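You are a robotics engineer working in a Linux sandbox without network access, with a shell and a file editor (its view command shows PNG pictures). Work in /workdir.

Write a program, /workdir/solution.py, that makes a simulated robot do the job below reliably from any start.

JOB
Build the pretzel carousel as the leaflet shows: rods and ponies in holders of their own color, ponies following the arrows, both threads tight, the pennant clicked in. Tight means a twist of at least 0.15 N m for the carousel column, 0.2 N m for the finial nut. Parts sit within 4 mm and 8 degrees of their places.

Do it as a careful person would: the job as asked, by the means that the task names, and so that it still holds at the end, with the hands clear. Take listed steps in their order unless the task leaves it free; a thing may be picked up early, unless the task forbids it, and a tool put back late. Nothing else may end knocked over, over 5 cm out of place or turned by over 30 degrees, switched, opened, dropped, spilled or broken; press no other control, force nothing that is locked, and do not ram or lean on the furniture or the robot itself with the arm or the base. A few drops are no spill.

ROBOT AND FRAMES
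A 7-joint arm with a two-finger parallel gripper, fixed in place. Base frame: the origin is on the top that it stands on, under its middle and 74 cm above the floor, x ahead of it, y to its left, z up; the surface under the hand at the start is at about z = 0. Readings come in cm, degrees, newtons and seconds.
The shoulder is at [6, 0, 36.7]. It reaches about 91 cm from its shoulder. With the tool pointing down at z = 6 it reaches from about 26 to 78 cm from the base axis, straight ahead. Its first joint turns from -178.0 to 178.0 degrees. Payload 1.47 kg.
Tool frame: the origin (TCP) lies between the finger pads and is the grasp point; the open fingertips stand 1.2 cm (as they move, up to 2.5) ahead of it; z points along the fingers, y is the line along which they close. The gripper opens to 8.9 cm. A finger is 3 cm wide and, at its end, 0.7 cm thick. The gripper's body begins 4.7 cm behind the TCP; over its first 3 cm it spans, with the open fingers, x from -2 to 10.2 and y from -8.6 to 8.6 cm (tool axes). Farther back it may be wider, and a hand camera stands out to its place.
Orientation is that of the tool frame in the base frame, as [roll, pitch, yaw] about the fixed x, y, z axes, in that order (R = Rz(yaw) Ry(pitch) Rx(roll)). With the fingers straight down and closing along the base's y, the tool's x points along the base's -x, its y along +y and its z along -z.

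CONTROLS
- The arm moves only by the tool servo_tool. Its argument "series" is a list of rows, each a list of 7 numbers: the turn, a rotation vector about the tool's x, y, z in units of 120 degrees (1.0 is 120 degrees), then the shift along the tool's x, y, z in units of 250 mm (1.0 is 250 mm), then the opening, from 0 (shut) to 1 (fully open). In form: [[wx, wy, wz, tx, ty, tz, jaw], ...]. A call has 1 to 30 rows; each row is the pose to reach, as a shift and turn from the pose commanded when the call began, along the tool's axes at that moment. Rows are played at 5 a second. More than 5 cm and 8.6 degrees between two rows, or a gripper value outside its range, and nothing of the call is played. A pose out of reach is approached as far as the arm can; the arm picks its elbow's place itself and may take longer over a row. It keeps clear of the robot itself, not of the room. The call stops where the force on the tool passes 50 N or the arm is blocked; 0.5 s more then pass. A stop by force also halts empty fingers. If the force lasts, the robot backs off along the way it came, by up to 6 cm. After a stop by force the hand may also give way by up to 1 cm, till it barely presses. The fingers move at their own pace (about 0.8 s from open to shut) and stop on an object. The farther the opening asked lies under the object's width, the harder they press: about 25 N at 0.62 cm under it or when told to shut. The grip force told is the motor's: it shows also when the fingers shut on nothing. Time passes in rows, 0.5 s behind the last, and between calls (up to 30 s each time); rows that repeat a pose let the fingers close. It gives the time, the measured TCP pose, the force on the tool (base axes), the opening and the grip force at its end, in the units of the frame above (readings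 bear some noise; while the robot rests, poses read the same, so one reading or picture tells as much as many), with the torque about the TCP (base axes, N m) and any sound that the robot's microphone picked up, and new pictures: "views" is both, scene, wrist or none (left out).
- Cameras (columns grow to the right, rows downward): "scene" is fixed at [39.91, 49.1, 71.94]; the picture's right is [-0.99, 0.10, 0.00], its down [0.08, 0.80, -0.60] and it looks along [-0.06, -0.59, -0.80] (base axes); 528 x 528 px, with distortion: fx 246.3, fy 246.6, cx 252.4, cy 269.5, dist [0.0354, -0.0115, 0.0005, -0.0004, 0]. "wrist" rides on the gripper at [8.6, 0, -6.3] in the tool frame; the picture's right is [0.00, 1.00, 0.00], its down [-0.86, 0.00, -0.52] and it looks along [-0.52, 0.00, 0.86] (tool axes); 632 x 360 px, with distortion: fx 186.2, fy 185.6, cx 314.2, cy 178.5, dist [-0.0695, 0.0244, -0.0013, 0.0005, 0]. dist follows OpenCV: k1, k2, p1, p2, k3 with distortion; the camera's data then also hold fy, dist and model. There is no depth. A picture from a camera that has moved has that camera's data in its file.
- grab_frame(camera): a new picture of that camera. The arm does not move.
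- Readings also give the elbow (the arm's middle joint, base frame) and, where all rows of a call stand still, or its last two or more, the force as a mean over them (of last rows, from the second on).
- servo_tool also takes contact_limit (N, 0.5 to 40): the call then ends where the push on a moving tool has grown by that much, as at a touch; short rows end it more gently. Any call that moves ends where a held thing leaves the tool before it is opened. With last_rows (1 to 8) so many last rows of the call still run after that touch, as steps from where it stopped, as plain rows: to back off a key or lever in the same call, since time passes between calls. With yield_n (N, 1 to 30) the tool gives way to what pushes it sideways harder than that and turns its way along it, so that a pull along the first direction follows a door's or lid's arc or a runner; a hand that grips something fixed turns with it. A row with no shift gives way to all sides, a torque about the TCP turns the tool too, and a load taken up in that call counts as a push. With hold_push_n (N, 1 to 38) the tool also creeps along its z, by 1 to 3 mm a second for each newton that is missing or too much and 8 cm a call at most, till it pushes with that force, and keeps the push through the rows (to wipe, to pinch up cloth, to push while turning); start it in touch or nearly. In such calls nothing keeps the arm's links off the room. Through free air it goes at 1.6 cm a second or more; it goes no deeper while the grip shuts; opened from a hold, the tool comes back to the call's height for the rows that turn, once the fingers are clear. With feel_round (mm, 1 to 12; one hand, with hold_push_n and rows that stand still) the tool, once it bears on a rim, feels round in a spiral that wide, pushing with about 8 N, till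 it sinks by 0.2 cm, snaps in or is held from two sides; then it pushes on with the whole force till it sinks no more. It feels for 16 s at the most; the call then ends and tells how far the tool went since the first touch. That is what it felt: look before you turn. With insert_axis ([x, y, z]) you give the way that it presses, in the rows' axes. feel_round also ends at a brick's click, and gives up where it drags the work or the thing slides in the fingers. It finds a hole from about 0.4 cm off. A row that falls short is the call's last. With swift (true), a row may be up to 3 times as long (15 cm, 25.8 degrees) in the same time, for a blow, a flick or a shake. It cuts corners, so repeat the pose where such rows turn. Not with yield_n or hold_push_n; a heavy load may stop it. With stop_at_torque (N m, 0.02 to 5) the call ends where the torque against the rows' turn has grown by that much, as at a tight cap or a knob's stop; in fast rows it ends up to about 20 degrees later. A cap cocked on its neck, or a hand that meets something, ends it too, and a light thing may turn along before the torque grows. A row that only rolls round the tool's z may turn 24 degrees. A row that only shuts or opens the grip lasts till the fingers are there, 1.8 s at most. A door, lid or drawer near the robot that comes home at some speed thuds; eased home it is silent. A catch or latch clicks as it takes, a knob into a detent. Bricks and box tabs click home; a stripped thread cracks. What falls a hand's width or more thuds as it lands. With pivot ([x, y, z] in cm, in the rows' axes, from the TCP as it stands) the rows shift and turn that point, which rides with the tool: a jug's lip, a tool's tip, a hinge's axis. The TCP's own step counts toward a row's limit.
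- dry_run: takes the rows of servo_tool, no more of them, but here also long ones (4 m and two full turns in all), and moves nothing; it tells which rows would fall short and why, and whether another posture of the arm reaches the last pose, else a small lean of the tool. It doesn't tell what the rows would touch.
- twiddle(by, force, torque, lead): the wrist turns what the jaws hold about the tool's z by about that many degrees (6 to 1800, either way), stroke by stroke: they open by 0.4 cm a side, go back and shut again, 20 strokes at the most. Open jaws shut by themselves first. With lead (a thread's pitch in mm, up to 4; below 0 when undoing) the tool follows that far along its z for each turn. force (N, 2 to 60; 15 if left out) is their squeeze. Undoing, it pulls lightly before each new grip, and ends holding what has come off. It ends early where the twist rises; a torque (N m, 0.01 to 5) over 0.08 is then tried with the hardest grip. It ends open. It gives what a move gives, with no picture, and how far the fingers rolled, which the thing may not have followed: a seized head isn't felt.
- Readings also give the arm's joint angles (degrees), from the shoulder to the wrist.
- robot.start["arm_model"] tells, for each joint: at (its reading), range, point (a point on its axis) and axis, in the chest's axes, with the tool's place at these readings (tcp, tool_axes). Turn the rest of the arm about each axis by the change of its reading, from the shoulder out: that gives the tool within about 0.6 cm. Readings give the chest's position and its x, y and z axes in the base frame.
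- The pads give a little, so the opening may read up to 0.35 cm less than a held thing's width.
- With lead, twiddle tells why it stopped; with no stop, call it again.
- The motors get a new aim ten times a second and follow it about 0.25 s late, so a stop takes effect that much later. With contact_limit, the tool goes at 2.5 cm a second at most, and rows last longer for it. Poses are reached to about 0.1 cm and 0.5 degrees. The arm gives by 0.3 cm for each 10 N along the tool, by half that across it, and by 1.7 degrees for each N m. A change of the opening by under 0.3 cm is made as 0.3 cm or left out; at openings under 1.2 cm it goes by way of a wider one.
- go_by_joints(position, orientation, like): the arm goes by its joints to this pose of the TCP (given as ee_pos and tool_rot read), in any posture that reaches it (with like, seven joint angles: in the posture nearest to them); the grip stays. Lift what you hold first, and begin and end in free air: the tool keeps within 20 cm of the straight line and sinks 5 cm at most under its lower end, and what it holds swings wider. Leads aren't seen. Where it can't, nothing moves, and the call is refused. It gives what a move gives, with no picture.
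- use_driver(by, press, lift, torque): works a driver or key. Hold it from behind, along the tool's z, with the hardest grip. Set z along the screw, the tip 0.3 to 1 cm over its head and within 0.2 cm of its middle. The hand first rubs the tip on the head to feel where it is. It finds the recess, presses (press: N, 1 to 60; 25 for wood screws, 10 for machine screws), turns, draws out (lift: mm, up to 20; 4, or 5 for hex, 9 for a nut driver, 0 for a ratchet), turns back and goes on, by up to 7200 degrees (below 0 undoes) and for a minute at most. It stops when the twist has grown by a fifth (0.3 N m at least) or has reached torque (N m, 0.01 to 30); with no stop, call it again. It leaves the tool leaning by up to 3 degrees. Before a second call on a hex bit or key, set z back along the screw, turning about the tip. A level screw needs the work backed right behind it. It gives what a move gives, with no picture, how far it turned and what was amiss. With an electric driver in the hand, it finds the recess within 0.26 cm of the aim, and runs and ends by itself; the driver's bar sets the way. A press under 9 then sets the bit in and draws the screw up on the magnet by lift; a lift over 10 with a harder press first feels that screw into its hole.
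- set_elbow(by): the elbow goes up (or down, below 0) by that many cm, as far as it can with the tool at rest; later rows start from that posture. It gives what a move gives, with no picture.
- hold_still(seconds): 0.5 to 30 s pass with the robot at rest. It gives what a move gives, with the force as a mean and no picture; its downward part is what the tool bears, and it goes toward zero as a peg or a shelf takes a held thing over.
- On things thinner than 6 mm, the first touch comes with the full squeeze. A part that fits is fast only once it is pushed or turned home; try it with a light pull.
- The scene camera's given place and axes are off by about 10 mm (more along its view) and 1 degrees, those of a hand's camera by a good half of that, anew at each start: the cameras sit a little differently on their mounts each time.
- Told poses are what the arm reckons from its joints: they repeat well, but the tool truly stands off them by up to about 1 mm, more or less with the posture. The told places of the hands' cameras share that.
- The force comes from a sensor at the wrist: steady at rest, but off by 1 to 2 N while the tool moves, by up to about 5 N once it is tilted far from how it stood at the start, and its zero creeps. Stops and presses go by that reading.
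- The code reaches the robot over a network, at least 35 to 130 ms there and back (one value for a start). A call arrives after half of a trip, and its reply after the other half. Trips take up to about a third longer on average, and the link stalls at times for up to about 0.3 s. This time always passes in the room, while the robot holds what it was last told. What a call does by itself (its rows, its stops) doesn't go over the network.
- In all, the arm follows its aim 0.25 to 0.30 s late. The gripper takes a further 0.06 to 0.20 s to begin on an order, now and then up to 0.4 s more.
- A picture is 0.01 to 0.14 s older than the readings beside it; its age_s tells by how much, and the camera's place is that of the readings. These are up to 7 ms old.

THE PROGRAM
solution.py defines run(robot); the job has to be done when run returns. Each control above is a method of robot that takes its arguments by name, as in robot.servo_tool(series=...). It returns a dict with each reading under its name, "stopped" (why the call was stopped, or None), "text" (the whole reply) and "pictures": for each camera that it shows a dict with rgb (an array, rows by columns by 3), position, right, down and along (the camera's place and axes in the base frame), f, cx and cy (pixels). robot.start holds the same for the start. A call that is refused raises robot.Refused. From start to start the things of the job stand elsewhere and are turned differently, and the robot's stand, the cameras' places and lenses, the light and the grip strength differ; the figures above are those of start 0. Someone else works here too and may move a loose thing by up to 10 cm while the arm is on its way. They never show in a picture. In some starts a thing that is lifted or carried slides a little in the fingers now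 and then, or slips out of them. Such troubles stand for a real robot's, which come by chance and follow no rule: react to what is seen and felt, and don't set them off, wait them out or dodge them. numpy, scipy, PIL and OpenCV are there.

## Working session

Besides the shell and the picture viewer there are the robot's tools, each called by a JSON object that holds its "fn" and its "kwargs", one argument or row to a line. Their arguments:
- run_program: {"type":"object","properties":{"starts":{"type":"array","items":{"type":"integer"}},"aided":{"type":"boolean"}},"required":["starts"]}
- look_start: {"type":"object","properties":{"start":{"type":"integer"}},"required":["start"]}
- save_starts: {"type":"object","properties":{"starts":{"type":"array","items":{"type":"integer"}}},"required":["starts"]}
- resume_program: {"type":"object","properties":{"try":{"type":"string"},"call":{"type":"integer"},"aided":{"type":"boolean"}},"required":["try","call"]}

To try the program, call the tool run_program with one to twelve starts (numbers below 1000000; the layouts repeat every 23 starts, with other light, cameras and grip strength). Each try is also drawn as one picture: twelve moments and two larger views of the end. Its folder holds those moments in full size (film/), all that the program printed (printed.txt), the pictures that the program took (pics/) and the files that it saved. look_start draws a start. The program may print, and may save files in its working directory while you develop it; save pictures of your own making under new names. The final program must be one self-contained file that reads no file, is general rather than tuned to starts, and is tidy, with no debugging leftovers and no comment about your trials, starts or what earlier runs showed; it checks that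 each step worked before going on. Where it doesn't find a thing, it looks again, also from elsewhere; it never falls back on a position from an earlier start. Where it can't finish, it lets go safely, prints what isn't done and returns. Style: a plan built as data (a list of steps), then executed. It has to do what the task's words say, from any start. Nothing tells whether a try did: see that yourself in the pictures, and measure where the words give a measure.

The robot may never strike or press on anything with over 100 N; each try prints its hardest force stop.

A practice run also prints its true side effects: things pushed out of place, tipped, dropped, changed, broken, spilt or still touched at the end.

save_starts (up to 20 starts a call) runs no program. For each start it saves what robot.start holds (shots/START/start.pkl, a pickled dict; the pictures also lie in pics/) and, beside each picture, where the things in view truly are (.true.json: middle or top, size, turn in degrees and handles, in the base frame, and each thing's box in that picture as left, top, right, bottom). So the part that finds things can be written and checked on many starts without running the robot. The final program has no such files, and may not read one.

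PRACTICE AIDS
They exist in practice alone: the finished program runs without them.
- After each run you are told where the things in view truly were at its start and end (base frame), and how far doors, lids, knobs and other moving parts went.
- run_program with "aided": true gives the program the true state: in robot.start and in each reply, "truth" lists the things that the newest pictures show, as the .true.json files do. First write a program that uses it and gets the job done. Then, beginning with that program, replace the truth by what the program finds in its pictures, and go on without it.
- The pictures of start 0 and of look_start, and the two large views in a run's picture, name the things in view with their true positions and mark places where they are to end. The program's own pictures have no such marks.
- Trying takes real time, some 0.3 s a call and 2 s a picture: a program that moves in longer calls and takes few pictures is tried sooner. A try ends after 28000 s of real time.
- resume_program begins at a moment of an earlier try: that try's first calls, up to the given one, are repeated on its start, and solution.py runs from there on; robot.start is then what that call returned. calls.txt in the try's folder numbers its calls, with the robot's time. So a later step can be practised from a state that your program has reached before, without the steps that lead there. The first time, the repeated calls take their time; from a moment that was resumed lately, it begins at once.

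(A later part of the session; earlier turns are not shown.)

View /workdir/v/a.png

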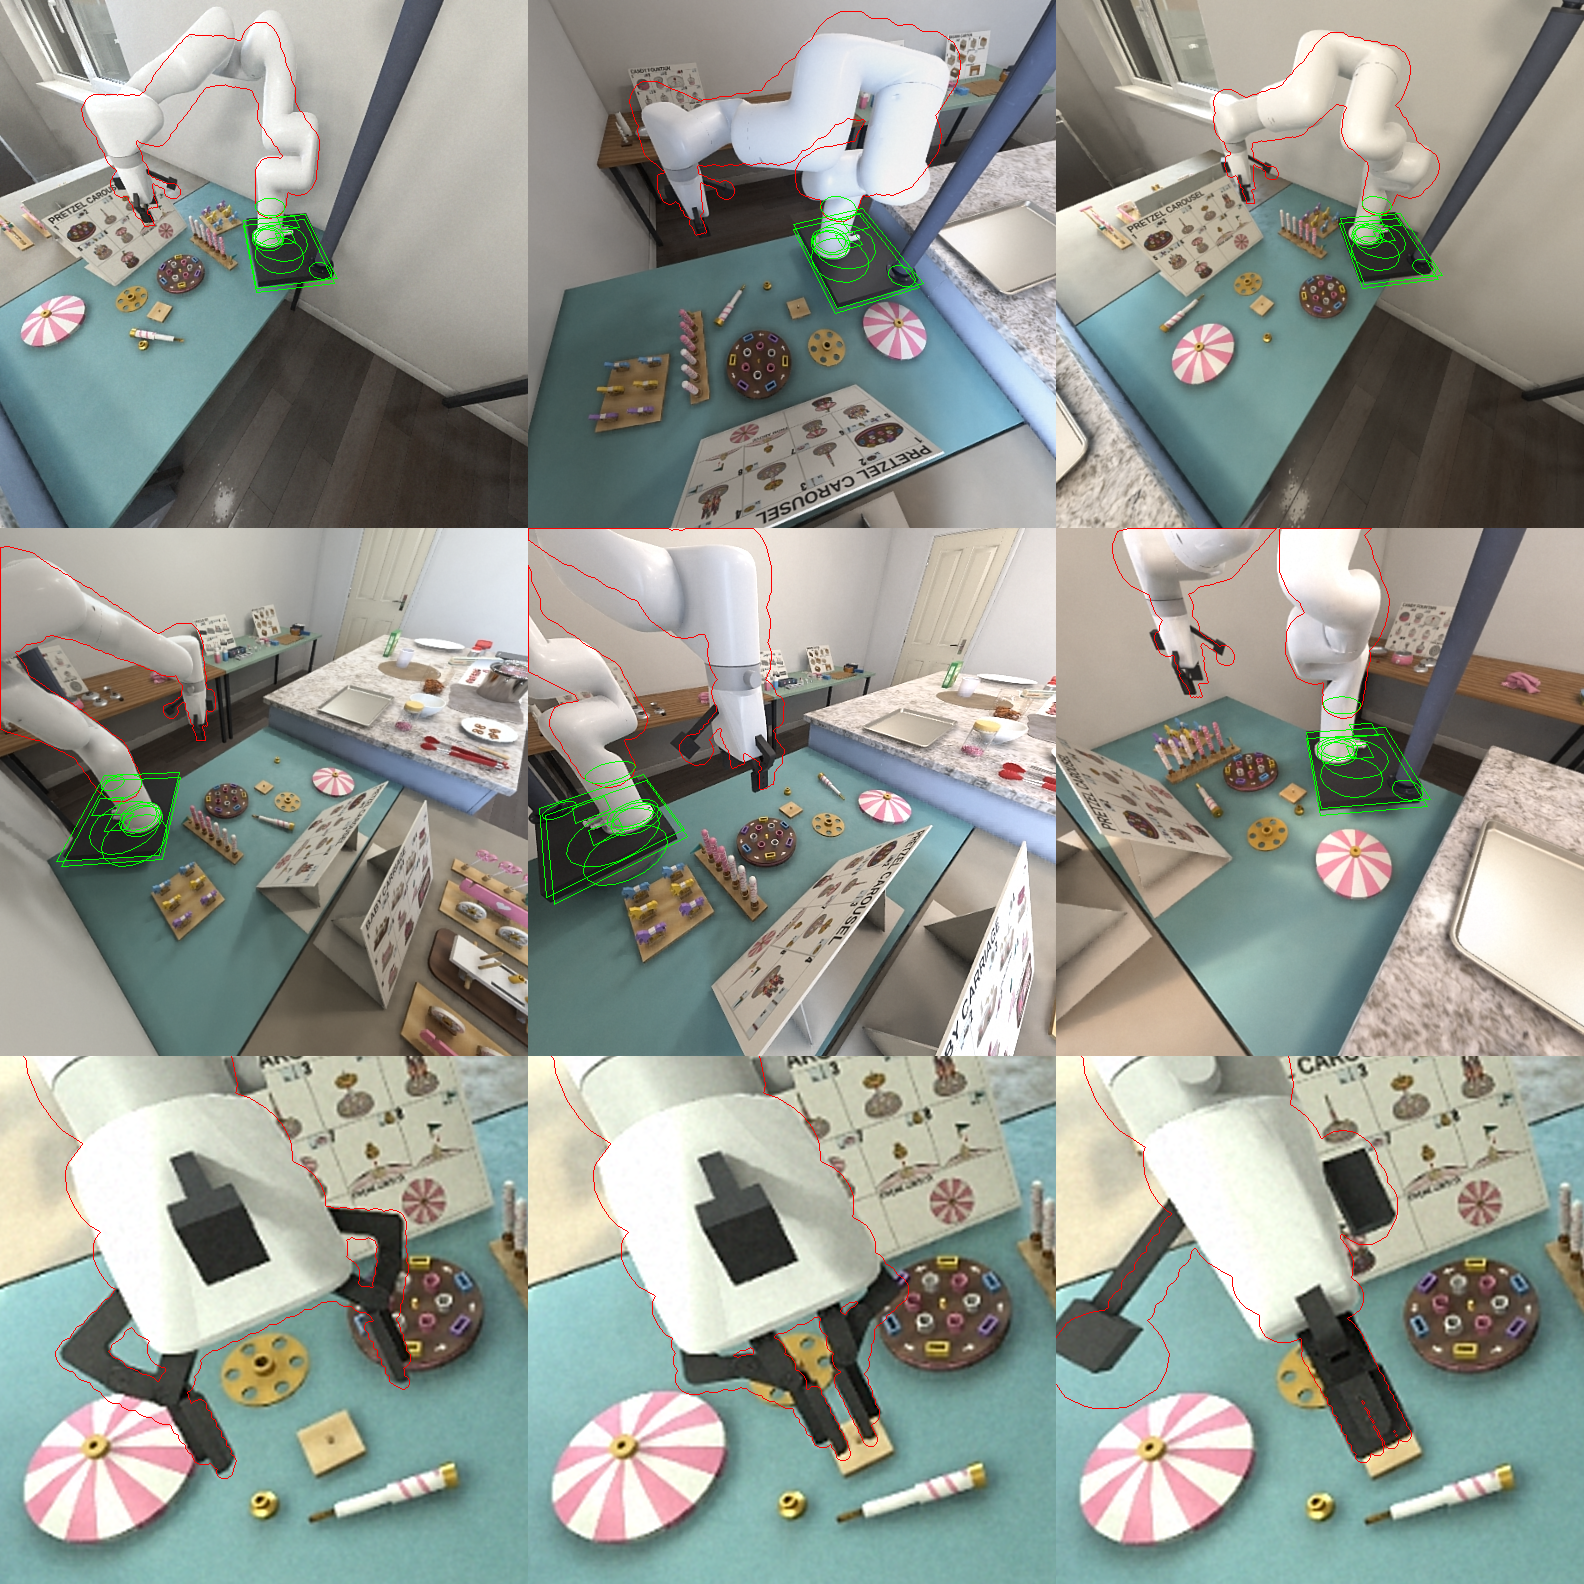

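```bash
cd /workdir && ls -la . src runs && cat mk.sh && cat src/0_head.py src/a_kin.py
```

```text
.:
total 112
drwxr-xr-x  9 agent agent  4096 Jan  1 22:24 .
drwxr-xr-x 22 root  root   4096 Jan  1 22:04 ..
drwxr-xr-x  2 agent agent  4096 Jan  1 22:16 __pycache__
-rw-r--r--  1 agent agent   372 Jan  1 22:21 cal007.pkl
-rw-r--r--  1 agent agent  2777 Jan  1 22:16 geo.py
-rw-r--r--  1 agent agent 19075 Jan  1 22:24 lib.py
-rw-r--r--  1 agent agent  1098 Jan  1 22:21 m2.py
-rw-r--r--  1 agent agent  1609 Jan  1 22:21 m3.py
-rw-r--r--  1 agent agent   920 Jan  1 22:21 m4.py
-rw-r--r--  1 agent agent   862 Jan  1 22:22 m5.py
-rw-r--r--  1 agent agent  1215 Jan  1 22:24 m6.py
-rw-r--r--  1 agent agent  1760 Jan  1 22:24 m7.py
-rw-r--r--  1 agent agent  4952 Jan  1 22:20 meas.py
-rw-r--r--  1 agent agent    42 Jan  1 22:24 mk.sh
-rw-r--r--  1 agent agent   692 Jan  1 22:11 mont.py
drwxr-xr-x  2 agent agent  4096 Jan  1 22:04 pics
drwxr-xr-x  7 agent agent  4096 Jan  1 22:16 runs
drwxr-xr-x 25 agent agent  4096 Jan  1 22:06 shots
-rw-r--r--  1 agent agent  1800 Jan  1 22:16 solution.py
drwxr-xr-x  2 agent agent  4096 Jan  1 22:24 src
drwxr-xr-x  3 agent agent  4096 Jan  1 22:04 start0
drwxr-xr-x  2 agent agent  4096 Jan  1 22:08 v
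-rw-r--r--  1 agent agent  2917 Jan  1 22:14 xl.py

runs:
total 28
drwxr-xr-x 7 agent agent 4096 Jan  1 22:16 .
drwxr-xr-x 9 agent agent 4096 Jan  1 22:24 ..
drwxr-xr-x 3 agent agent 4096 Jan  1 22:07 003_start19
drwxr-xr-x 4 agent agent 4096 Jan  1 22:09 004_start6
drwxr-xr-x 4 agent agent 4096 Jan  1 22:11 005_start21
drwxr-xr-x 4 agent agent 4096 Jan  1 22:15 006_start6
drwxr-xr-x 4 agent agent 4096 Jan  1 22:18 007_start21

src:
total 40
drwxr-xr-x 2 agent agent 4096 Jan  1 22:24 .
drwxr-xr-x 9 agent agent 4096 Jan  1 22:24 ..
-rw-r--r-- 1 agent agent  123 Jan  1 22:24 0_head.py
-rw-r--r-- 1 agent agent 5608 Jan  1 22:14 a_kin.py
-rw-r--r-- 1 agent agent 6358 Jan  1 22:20 b_solids.py
-rw-r--r-- 1 agent agent 2651 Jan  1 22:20 c_view.py
-rw-r--r-- 1 agent agent 4335 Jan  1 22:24 d_body.py
cat src/0_head.py src/[a-y]_*.py > lib.py
import functools
import itertools
import math

import cv2
import numpy as np
from scipy.spatial.transform import Rotation

# ---------------------------------------------------------------- frames

UP = np.array([0.0, 0.0, 1.0])


def rot(axis, deg):
    """Rotation matrix about 'x', 'y' or 'z'."""
    c, s = math.cos(math.radians(deg)), math.sin(math.radians(deg))
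    if axis == "x":
        return np.array([[1, 0, 0], [0, c, -s], [0, s, c]])
    if axis == "y":
        return np.array([[c, 0, s], [0, 1, 0], [-s, 0, c]])
    return np.array([[c, -s, 0], [s, c, 0], [0, 0, 1]])


def frame(p=(0, 0, 0), R=None):
    T = np.eye(4)
    T[:3, 3] = p
    if R is not None:
        T[:3, :3] = R
    return T


def flat(x, y, yaw=0.0, z=0.0):
    """Frame of something that stands upright."""
    return frame((x, y, z), rot("z", yaw))


def inv(T):
    return frame(-T[:3, :3].T @ T[:3, 3], T[:3, :3].T)


def apply(T, P):
    return np.asarray(P, float) @ T[:3, :3].T + T[:3, 3]


def shifted(T, d):
    return frame(T[:3, 3] + d, T[:3, :3])


def heading(v):
    return math.degrees(math.atan2(v[1], v[0]))


def yaw_of(T):
    return heading(T[:3, 0])


def wrap(deg, period=360.0):
    return (deg + period / 2) % period - period / 2


def polar(r, deg, z=0.0):
    return np.array([r * math.cos(math.radians(deg)), r * math.sin(math.radians(deg)), z])


def norm(v):
    return float(np.linalg.norm(v))


def turn_between(A, B):
    """Angle between two frames, in degrees."""
    return math.degrees(math.acos(np.clip((np.trace(A[:3, :3].T @ B[:3, :3]) - 1) / 2, -1, 1)))


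def blend(A, B, t):
    w = Rotation.from_matrix(A[:3, :3].T @ B[:3, :3]).as_rotvec()
    return frame(A[:3, 3] + t * (B[:3, 3] - A[:3, 3]), A[:3, :3] @ Rotation.from_rotvec(t * w).as_matrix())


def hand_pose(p, side, lean=0.0):
    """Tool frame at p. The camera stands toward the heading 'side'; lean > 0 tips the hand toward it."""
    return frame(p, rot("z", side) @ rot("y", lean) @ np.diag([1.0, -1.0, -1.0]))


# ---------------------------------------------------------------- kinematics

class Kinematics:
    """Batched forward and inverse kinematics from the robot's own arm model."""

    def __init__(self, start):
        model = start["arm_model"]
        chest = np.array(start["chest position"], float)
        self.limits = np.array(model["range"], float)
        self.axes = np.array(model["axis"], float)
        self.axes /= np.linalg.norm(self.axes, axis=1, keepdims=True)
        self.points = np.array(model["point"], float) + chest
        u, _, vt = np.linalg.svd(np.array(model["tool_axes"], float).T)
        self.tool = frame(np.array(model["tcp"], float) + chest, u @ vt)
        links = self.links(-np.array([model["at"]], float))[0]
        self.axes = np.einsum("jab,jb->ja", links[:, :3, :3], self.axes)
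        self.points = np.einsum("jab,jb->ja", links[:, :3, :3], self.points) + links[:, :3, 3]
        self.tool = links[6] @ self.tool
        self.shoulder = self.points[0]

    def links(self, Q):
        """Motion of each link from the posture with all joints at zero: (n, 7, 4, 4)."""
        a = np.radians(Q)[..., None, None]
        K = np.cross(np.eye(3)[None], self.axes[:, None, :])
        R = np.eye(3) + np.sin(a) * K + (1 - np.cos(a)) * (K @ K)
        T = np.zeros((len(Q), 7, 4, 4))
        T[..., :3, :3] = R
        T[..., :3, 3] = self.points - (R @ self.points[..., None])[..., 0]
        T[..., 3, 3] = 1
        for j in range(1, 7):
            T[:, j] = T[:, j - 1] @ T[:, j]
        return T

    def forward(self, Q):
        return self.links(np.atleast_2d(Q))[:, 6] @ self.tool

    def refine(self, Q, goals, rounds=14):
        """Newton steps toward the goals with the upper arm's roll (joint 3) held; gives postures and success."""
        Q = np.array(Q, float)
        free = [0, 1, 3, 4, 5, 6]
        error = np.zeros(len(Q))
        todo = np.arange(len(Q))
        for _ in range(rounds):
            L = self.links(Q[todo])
            T = L[:, 6] @ self.tool
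            G = goals[todo]
            e = np.c_[G[:, :3, 3] - T[:, :3, 3],
                      20 * Rotation.from_matrix(G[:, :3, :3] @ T[:, :3, :3].transpose(0, 2, 1)).as_rotvec()]
            error[todo] = np.linalg.norm(e, axis=1)
            left = error[todo] > 0.02
            if not left.any():
                break
            todo, L, T, e = todo[left], L[left], T[left], e[left]
            w = (L[..., :3, :3] @ self.axes[..., None])[..., 0]
            o = (L[..., :3, :3] @ self.points[..., None])[..., 0] + L[..., :3, 3]
            J = np.concatenate([np.cross(w, T[:, None, :3, 3] - o), 20 * w], axis=2)[:, free]
            step = np.linalg.solve(J @ J.transpose(0, 2, 1) + 0.5 * np.eye(6), J @ e[..., None])[..., 0]
            step *= np.minimum(1, 0.6 / (np.abs(step).max(axis=1, keepdims=True) + 1e-9))
            Q[np.ix_(todo, free)] += np.degrees(step)
        return Q, error < 0.05

    def solve(self, goals, roll=0.0):
        """Postures with the elbow up that reach the goals."""
        goals = np.asarray(goals)
        d = goals[:, :3, 3] - 18 * goals[:, :3, 2] - self.shoulder
        Q = np.tile([0.0, 15.0, roll, 110.0, 0.0, 55.0, 0.0], (len(goals), 1))
        Q[:, 0] = np.degrees(np.arctan2(d[:, 1], d[:, 0])) - roll
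        M = self.forward(Q)[:, :3, :3].transpose(0, 2, 1) @ goals[:, :3, :3]
        Q[:, 6] = np.degrees(np.arctan2(M[:, 1, 0] - M[:, 0, 1], M[:, 0, 0] + M[:, 1, 1]))
        Q, ok = self.refine(Q, goals, 25)
        Q[:, [0, 4, 6]] = wrap(Q[:, [0, 4, 6]])
        return Q, ok

    def slack(self, Q):
        """Degrees left to the nearest joint limit."""
        return np.minimum(Q - self.limits[:, 0], self.limits[:, 1] - Q).min(axis=-1)
```

```bash
cd /workdir && cat src/b_solids.py src/c_view.py src/d_body.py
```

```text
# ---------------------------------------------------------------- solids

class Blocks:
    """Boxes and cylinders, for distances and lines of sight. A size is (half x, half y, half z, radius)."""

    def __init__(self, poses=(), sizes=()):
        self.poses = np.array(poses, float).reshape(-1, 4, 4)
        self.sizes = np.array(sizes, float).reshape(-1, 4)

    def __add__(self, other):
        return Blocks(np.r_[self.poses, other.poses], np.r_[self.sizes, other.sizes])

    def moved(self, T):
        return Blocks(T @ self.poses, self.sizes)

    def local(self, P):
        return (P[None] - self.poses[:, None, :3, 3]) @ self.poses[:, :3, :3]

    def distances(self, P):
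        """Signed distance from each block to each point."""
        q = np.abs(self.local(P)) - self.sizes[:, None, :3]
        side = (np.hypot(np.maximum(q[..., 0], 0), np.maximum(q[..., 1], 0))
                + np.minimum(np.maximum(q[..., 0], q[..., 1]), 0) - self.sizes[:, 3:])
        return np.hypot(np.maximum(side, 0), np.maximum(q[..., 2], 0)) + np.minimum(np.maximum(side, q[..., 2]), 0)

    def gap(self, balls, far=6.0):
        """Least distance to any of the balls (x, y, z, radius), told up to 'far'."""
        if not len(self.poses) or not len(balls):
            return far
        middle = balls[:, :3].mean(axis=0)
        spread = (np.linalg.norm(balls[:, :3] - middle, axis=1) + balls[:, 3]).max()
        near = self.distances(middle[None])[:, 0] < spread + far
        if not near.any():
            return far
        return min(far, float((Blocks(self.poses[near], self.sizes[near]).distances(balls[:, :3]) - balls[:, 3]).min()))

    def hides(self, eye, P, grow=0.0):
        """Which points lie behind a block, seen from the eye."""
        if not len(self.poses):
            return np.zeros(len(P), bool)
        o = self.local(eye[None])
        d = self.local(P) - o
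        d = np.where(np.abs(d) < 1e-9, 1e-9, d)
        radius = self.sizes[:, 3:]
        half = np.maximum(self.sizes[:, None, :3] + np.c_[radius, radius, 0 * radius][:, None] + grow, 0.01)
        t0, t1 = (-half - o) / d, (half - o) / d
        enter, leave = np.minimum(t0, t1).max(axis=2), np.maximum(t0, t1).min(axis=2)
        a = (d[..., :2] ** 2).sum(axis=2)
        b = (d[..., :2] * o[..., :2]).sum(axis=2)
        root = b * b - a * ((o[..., :2] ** 2).sum(axis=2) - (radius + grow) ** 2)
        reach = np.sqrt(np.maximum(root, 0))
        enter = np.where(radius > 0, np.maximum(enter, (-b - reach) / a), enter)
        leave = np.where(radius > 0, np.minimum(leave, (-b + reach) / a), leave)
        return ((enter < leave) & (enter < 1) & (leave > 0)).any(axis=0)


def box(x0, x1, y0, y1, z0, z1, T=np.eye(4)):
    return Blocks([T @ frame(((x0 + x1) / 2, (y0 + y1) / 2, (z0 + z1) / 2))],
                  [(abs(x1 - x0) / 2, abs(y1 - y0) / 2, abs(z1 - z0) / 2, 0)])


def cylinder(r, z0, z1, T=np.eye(4)):
    return Blocks([T @ frame((0, 0, (z0 + z1) / 2))], [(0, 0, abs(z1 - z0) / 2, r)])


def rectangle(hx, hy):
    return [(-hx, -hy), (hx, -hy), (hx, hy), (-hx, hy)]


def spaced(a, b, pitch, trim=0.0):
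    """Evenly spread points between a and b, away from both ends."""
    a, b = np.asarray(a, float), np.asarray(b, float)
    length = norm(b - a)
    n = max(1, round((length - 2 * trim) / pitch))
    return a + np.outer((trim + (np.arange(n) + 0.5) / n * max(length - 2 * trim, 0)) / max(length, 2 * trim), b - a)


class Lathe:
    """A turned shape. Its profile (r, z) runs with the material on its left, so from the bottom up on the outside."""

    def __init__(self, colour, profile, T=np.eye(4), pitch=0.3):
        self.colour, self.T, self.pitch = colour, T, pitch
        self.profile = np.array(profile, float)
        d = np.diff(self.profile, axis=0)
        self.normals = np.c_[d[:, 1], -d[:, 0]] / np.linalg.norm(d, axis=1, keepdims=True)

    def outline(self, eye):
        """Rows of (point, tangent, outward direction) where the shape's outline is seen from the eye."""
        rows = [np.zeros((0, 9))]
        for (r, z), n0, n1 in zip(self.profile[1:-1], self.normals[:-1], self.normals[1:]):
            if n0[0] * n1[1] - n0[1] * n1[0] < 0.05:
                continue
            a = np.linspace(0, 2 * np.pi, max(12, round(2 * np.pi * r / self.pitch)), endpoint=False)
            out = np.c_[np.cos(a), np.sin(a), 0 * a]
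            P = r * out + z * UP
            N0, N1 = n0[0] * out + n0[1] * UP, n1[0] * out + n1[1] * UP
            seen = ((eye - P) * N0).sum(axis=1) * ((eye - P) * N1).sum(axis=1) < 0
            rows.append(np.c_[P, np.cross(UP, out), N0 + N1][seen])
        for a, b, n in zip(self.profile[:-1], self.profile[1:], self.normals):
            cosine = (n @ a - n[1] * eye[2]) / max(n[0] * math.hypot(eye[0], eye[1]), 1e-9)
            if n[0] > 0.1 and abs(cosine) < 1 and norm(b - a) > 0.3:
                for sign in (-1, 1):
                    out = polar(1, heading(eye) + sign * math.degrees(math.acos(cosine)))
                    A, B = a[0] * out + a[1] * UP, b[0] * out + b[1] * UP
                    P = spaced(A, B, self.pitch, 0.08)
                    rows.append(np.c_[P, np.tile(np.r_[B - A, n[0] * out + n[1] * UP], (len(P), 1))])
        return np.concatenate(rows)


class Prism:
    """A polygon (counter-clockwise; clockwise for a hole) drawn out from z0 to z1. With z0 == z1 it is paint."""

    def __init__(self, colour, polygon, z0, z1, T=np.eye(4), pitch=0.3, faces=(1,)):
        self.colour, self.T = colour, T
        corners = np.c_[np.array(polygon, float), np.zeros(len(polygon))]
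        self.paint = z0 == z1
        rows = []
        for a, b in zip(corners, np.roll(corners, -1, axis=0)):
            side = np.cross(b - a, UP) / norm(b - a)
            for face in faces if norm(b - a) > 0.25 else ():
                P = spaced(a, b, pitch, 0.1) + (z1 if face > 0 else z0) * UP
                rows.append(np.c_[P, np.tile(np.r_[b - a, side, face * UP], (len(P), 1))])
        self.rows = np.concatenate(rows)

    def outline(self, eye):
        P, along, side, cap = np.split(self.rows, 4, axis=1)
        sees_side, sees_cap = ((eye - P) * side).sum(axis=1) > 0, ((eye - P) * cap).sum(axis=1) > 0
        if self.paint:
            return np.c_[P, along, side][sees_cap]
        return np.c_[P, along, side + cap][sees_side != sees_cap]


# ---------------------------------------------------------------- pictures

class View:
    """One picture with its camera. 'hand' holds the blocks of the gripper that stand in the picture."""

    def __init__(self, picture, hand=Blocks(), mount=np.eye(4)):
        self.rgb = np.asarray(picture["rgb"], np.float32)
        u, _, vt = np.linalg.svd(np.array([picture["right"], picture["down"], picture["along"]], float).T)
        self.told = frame(picture["position"], u @ vt)
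        self.T = self.told @ mount
        self.focal = np.array([picture["f"], picture.get("fy", picture["f"])], float)
        self.centre = np.array([picture["cx"], picture["cy"]], float)
        self.dist = np.array(picture.get("dist", np.zeros(5)), float)
        self.hand = hand
        self.smooth = cv2.GaussianBlur(self.rgb, (0, 0), 0.6)

    @property
    def eye(self):
        return self.T[:3, 3]

    def project(self, P, T=None):
        """Pixels of the points; far outside the picture for what lies behind or beside the camera."""
        q = apply(inv(self.T if T is None else T), P)
        depth = np.maximum(q[..., 2], 1e-3)
        x, y = np.clip(q[..., 0] / depth, -2.4, 2.4), np.clip(q[..., 1] / depth, -1.6, 1.6)
        k1, k2, p1, p2, k3 = self.dist[:5]
        r2 = x * x + y * y
        gain = 1 + r2 * (k1 + r2 * (k2 + r2 * k3))
        uv = np.stack([x * gain + 2 * p1 * x * y + p2 * (r2 + 2 * x * x),
                       y * gain + p1 * (r2 + 2 * y * y) + 2 * p2 * x * y], axis=-1) * self.focal + self.centre
        return np.where(((q[..., 2] > 1e-3) & (np.abs(x) < 2.4) & (np.abs(y) < 1.6))[..., None], uv, -1e3)

    def inside(self, uv, border=3):
        rows, columns = self.rgb.shape[:2]
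        return ((uv >= border) & (uv < np.array([columns, rows]) - 1 - border)).all(axis=-1)

    def rays(self, uv):
        camera = np.array([[self.focal[0], 0, self.centre[0]], [0, self.focal[1], self.centre[1]], [0, 0, 1]])
        n = cv2.undistortPointsIter(np.asarray(uv, float).reshape(-1, 1, 2), camera, self.dist, None, None,
                                    (cv2.TERM_CRITERIA_COUNT, 20, 0)).reshape(-1, 2)
        return np.c_[n, np.ones(len(n))] @ self.T[:3, :3].T


def sample(image, uv):
    """Values of an image at the pixels uv (any shape), interpolated."""
    flat_uv = uv.reshape(-1, 2).astype(np.float32)
    n = len(flat_uv)
    padded = np.zeros((n // 1000 + 1, 1000, 2), np.float32)
    padded.reshape(-1, 2)[:n] = flat_uv
    out = cv2.remap(image, padded, None, cv2.INTER_LINEAR, borderMode=cv2.BORDER_REPLICATE)
    return out.reshape((-1,) + image.shape[2:])[:n].reshape(uv.shape[:-1] + image.shape[2:])


# ---------------------------------------------------------------- the robot's body

FULL_OPENING = 8.9
CAMERA_PLACE = np.array([8.6, 0.0, -6.3])
CAMERA_LOOK = np.array([-0.5155, 0.0, 0.8569])

# Tubes round the links with all joints at zero: link, one end, other end, radius.
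ARM_TUBES = [(0, (6, 0, 28), (6, 0, 37), 5.6),
             (1, (6, 8, 37), (6, 8, 45), 5.6), (1, (6, 8, 45), (6, 0, 54), 5.4),
             (2, (6, 0, 57), (11.3, 0, 66), 5.4),
             (3, (11.3, -7.5, 66), (5, -7, 73), 5.0), (3, (5, -7, 73), (3.5, 0, 81), 4.8),
             (4, (3.5, 0, 83), (3.5, 2, 91), 4.8), (4, (3.5, 2, 91), (3.5, 5, 100.3), 4.6),
             (5, (3.5, -1, 100.3), (-4.1, 0, 99), 4.6), (5, (-4.1, 0, 100), (-4.1, 0, 107), 4.3)]

# The robot's stand: plate, pedestal, the arm's foot and the camera pole.
STAND = (box(-14.5, 14.5, -13.5, 23.5, 7.5, 10.2) + cylinder(11.0, 0, 8) + cylinder(6.4, 10, 12, flat(6, 0))
         + cylinder(5.2, 12, 26, flat(6, 0)) + box(-5, 2, -3.5, 3.5, 10, 18) + cylinder(4.0, 10, 200, flat(-10, 19)))


def tip_reach(width):
    """How far the fingertips stand ahead of the TCP at this opening."""
    return math.sqrt(5.5 ** 2 - (width / 2 - 0.9) ** 2) - 2.99


def string(a, b, radius, pitch):
    """Balls from a to b."""
    a, b = np.asarray(a, float), np.asarray(b, float)
    P = np.linspace(a, b, max(2, math.ceil(norm(b - a) / pitch) + 1))
    return np.c_[P, np.full(len(P), radius)]


def moved_balls(T, balls):
    return np.c_[apply(T, balls[:, :3]), balls[:, 3]]


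def knuckle(width):
    """Where a finger is hinged, and the elbow of the link that carries it (y, z in the tool frame)."""
    hinge = np.array([width / 2 + 2.6, tip_reach(width) - 6.1])
    root = np.array([3.5, -9.1])
    along = (hinge - root) / 5.5
    return hinge, root + 4.5 * along + 2.15 * np.array([along[1], -along[0]]), root


@functools.lru_cache(maxsize=None)
def finger_balls(width):
    tip, inner = tip_reach(width), width / 2
    balls = [string((x, inner + 0.35, tip - 0.35), (x, inner + 0.35, tip - 3.6), 0.35, 0.6)
             for x in (-1.15, -0.4, 0.4, 1.15)]
    balls += [string((x, inner + 0.85, tip - 1.5), (x, inner + 1.1, tip - 3.8), 0.55, 0.7) for x in (-0.6, 0.6)]
    balls = np.concatenate(balls)
    return np.r_[balls, balls * (1, -1, 1, 1)]


@functools.lru_cache(maxsize=None)
def palm_balls(width):
    """The gripper without its finger pads, with the camera."""
    hinge, elbow, root = knuckle(width)
    balls = [string((0, *hinge), (0, *elbow), 0.85, 0.9), string((0, *elbow), (0, *root), 0.85, 0.9)]
    for x in (-0.65, 0.65):
        balls += [string((x, width / 2 + 1.3, hinge[1] + 1.8), (x, *hinge), 0.8, 0.9),
                  string((x, width / 2 + 1.1, hinge[1] + 1.5), (x, 2.0, -7.0), 0.7, 1.0)]
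    balls += [string((x, 0.5, -5.6), (x, 4.3, -5.6), 0.95, 1.0) for x in (-1.35, 0, 1.35)]
    balls += [string((x, 0.8, z), (x, y, z), r, 1.6) for side in (-1, 1)
              for x, y, z, r in ((0.9 * side, 3.7, -7.4, 1.7), (1.0 * side, 3.2, -10, 2.2), (1.0 * side, 2.2, -13, 2.8))]
    balls += [string((-4.4, y, -9.3), (-4.4, y, -11.5), 1.5, 1.1) for y in (0.7, 2.0)]
    balls = np.concatenate(balls)
    camera = np.r_[[[9.0, 0, -7.2, 2.3]], string((8, 0, -8.5), (3, 0, -12), 0.9, 1.2)]
    return np.r_[balls, balls * (1, -1, 1, 1), camera]


def hand_blocks(width):
    """What of the gripper stands in its own camera's picture (tool frame)."""
    tip = tip_reach(width)
    hinge, elbow, _ = knuckle(width)
    blocks = box(-2.4, 2.4, -5.4, 5.4, -15, -4.6)
    for s in (-1, 1):
        blocks += box(-1.5, 1.5, s * width / 2, s * (width / 2 + 0.8), tip - 1.2, tip)
        blocks += box(-1.5, 1.5, s * width / 2, s * (width / 2 + 1.5), tip - 4.0, tip - 0.9)
        blocks += box(-1.5, 1.5, s * min(width / 2, 1.2), s * (elbow[0] + 0.8), -9, hinge[1] + 1.4)
        blocks += box(-1.5, 1.5, s * width / 2, s * (hinge[0] + 0.4), hinge[1], tip - 3.6)
    return blocks


ARM_BALLS = np.concatenate([string(a, b, r, 3.5) for _, a, b, r in ARM_TUBES])
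ARM_LINKS = np.concatenate([[link] * len(string(a, b, r, 3.5)) for link, a, b, r in ARM_TUBES])


def arm_balls(links):
    """Balls round the arm, given one posture's link motions."""
    L = links[ARM_LINKS]
    return np.c_[(L[:, :3, :3] @ ARM_BALLS[:, :3, None])[..., 0] + L[:, :3, 3], ARM_BALLS[:, 3]]
```

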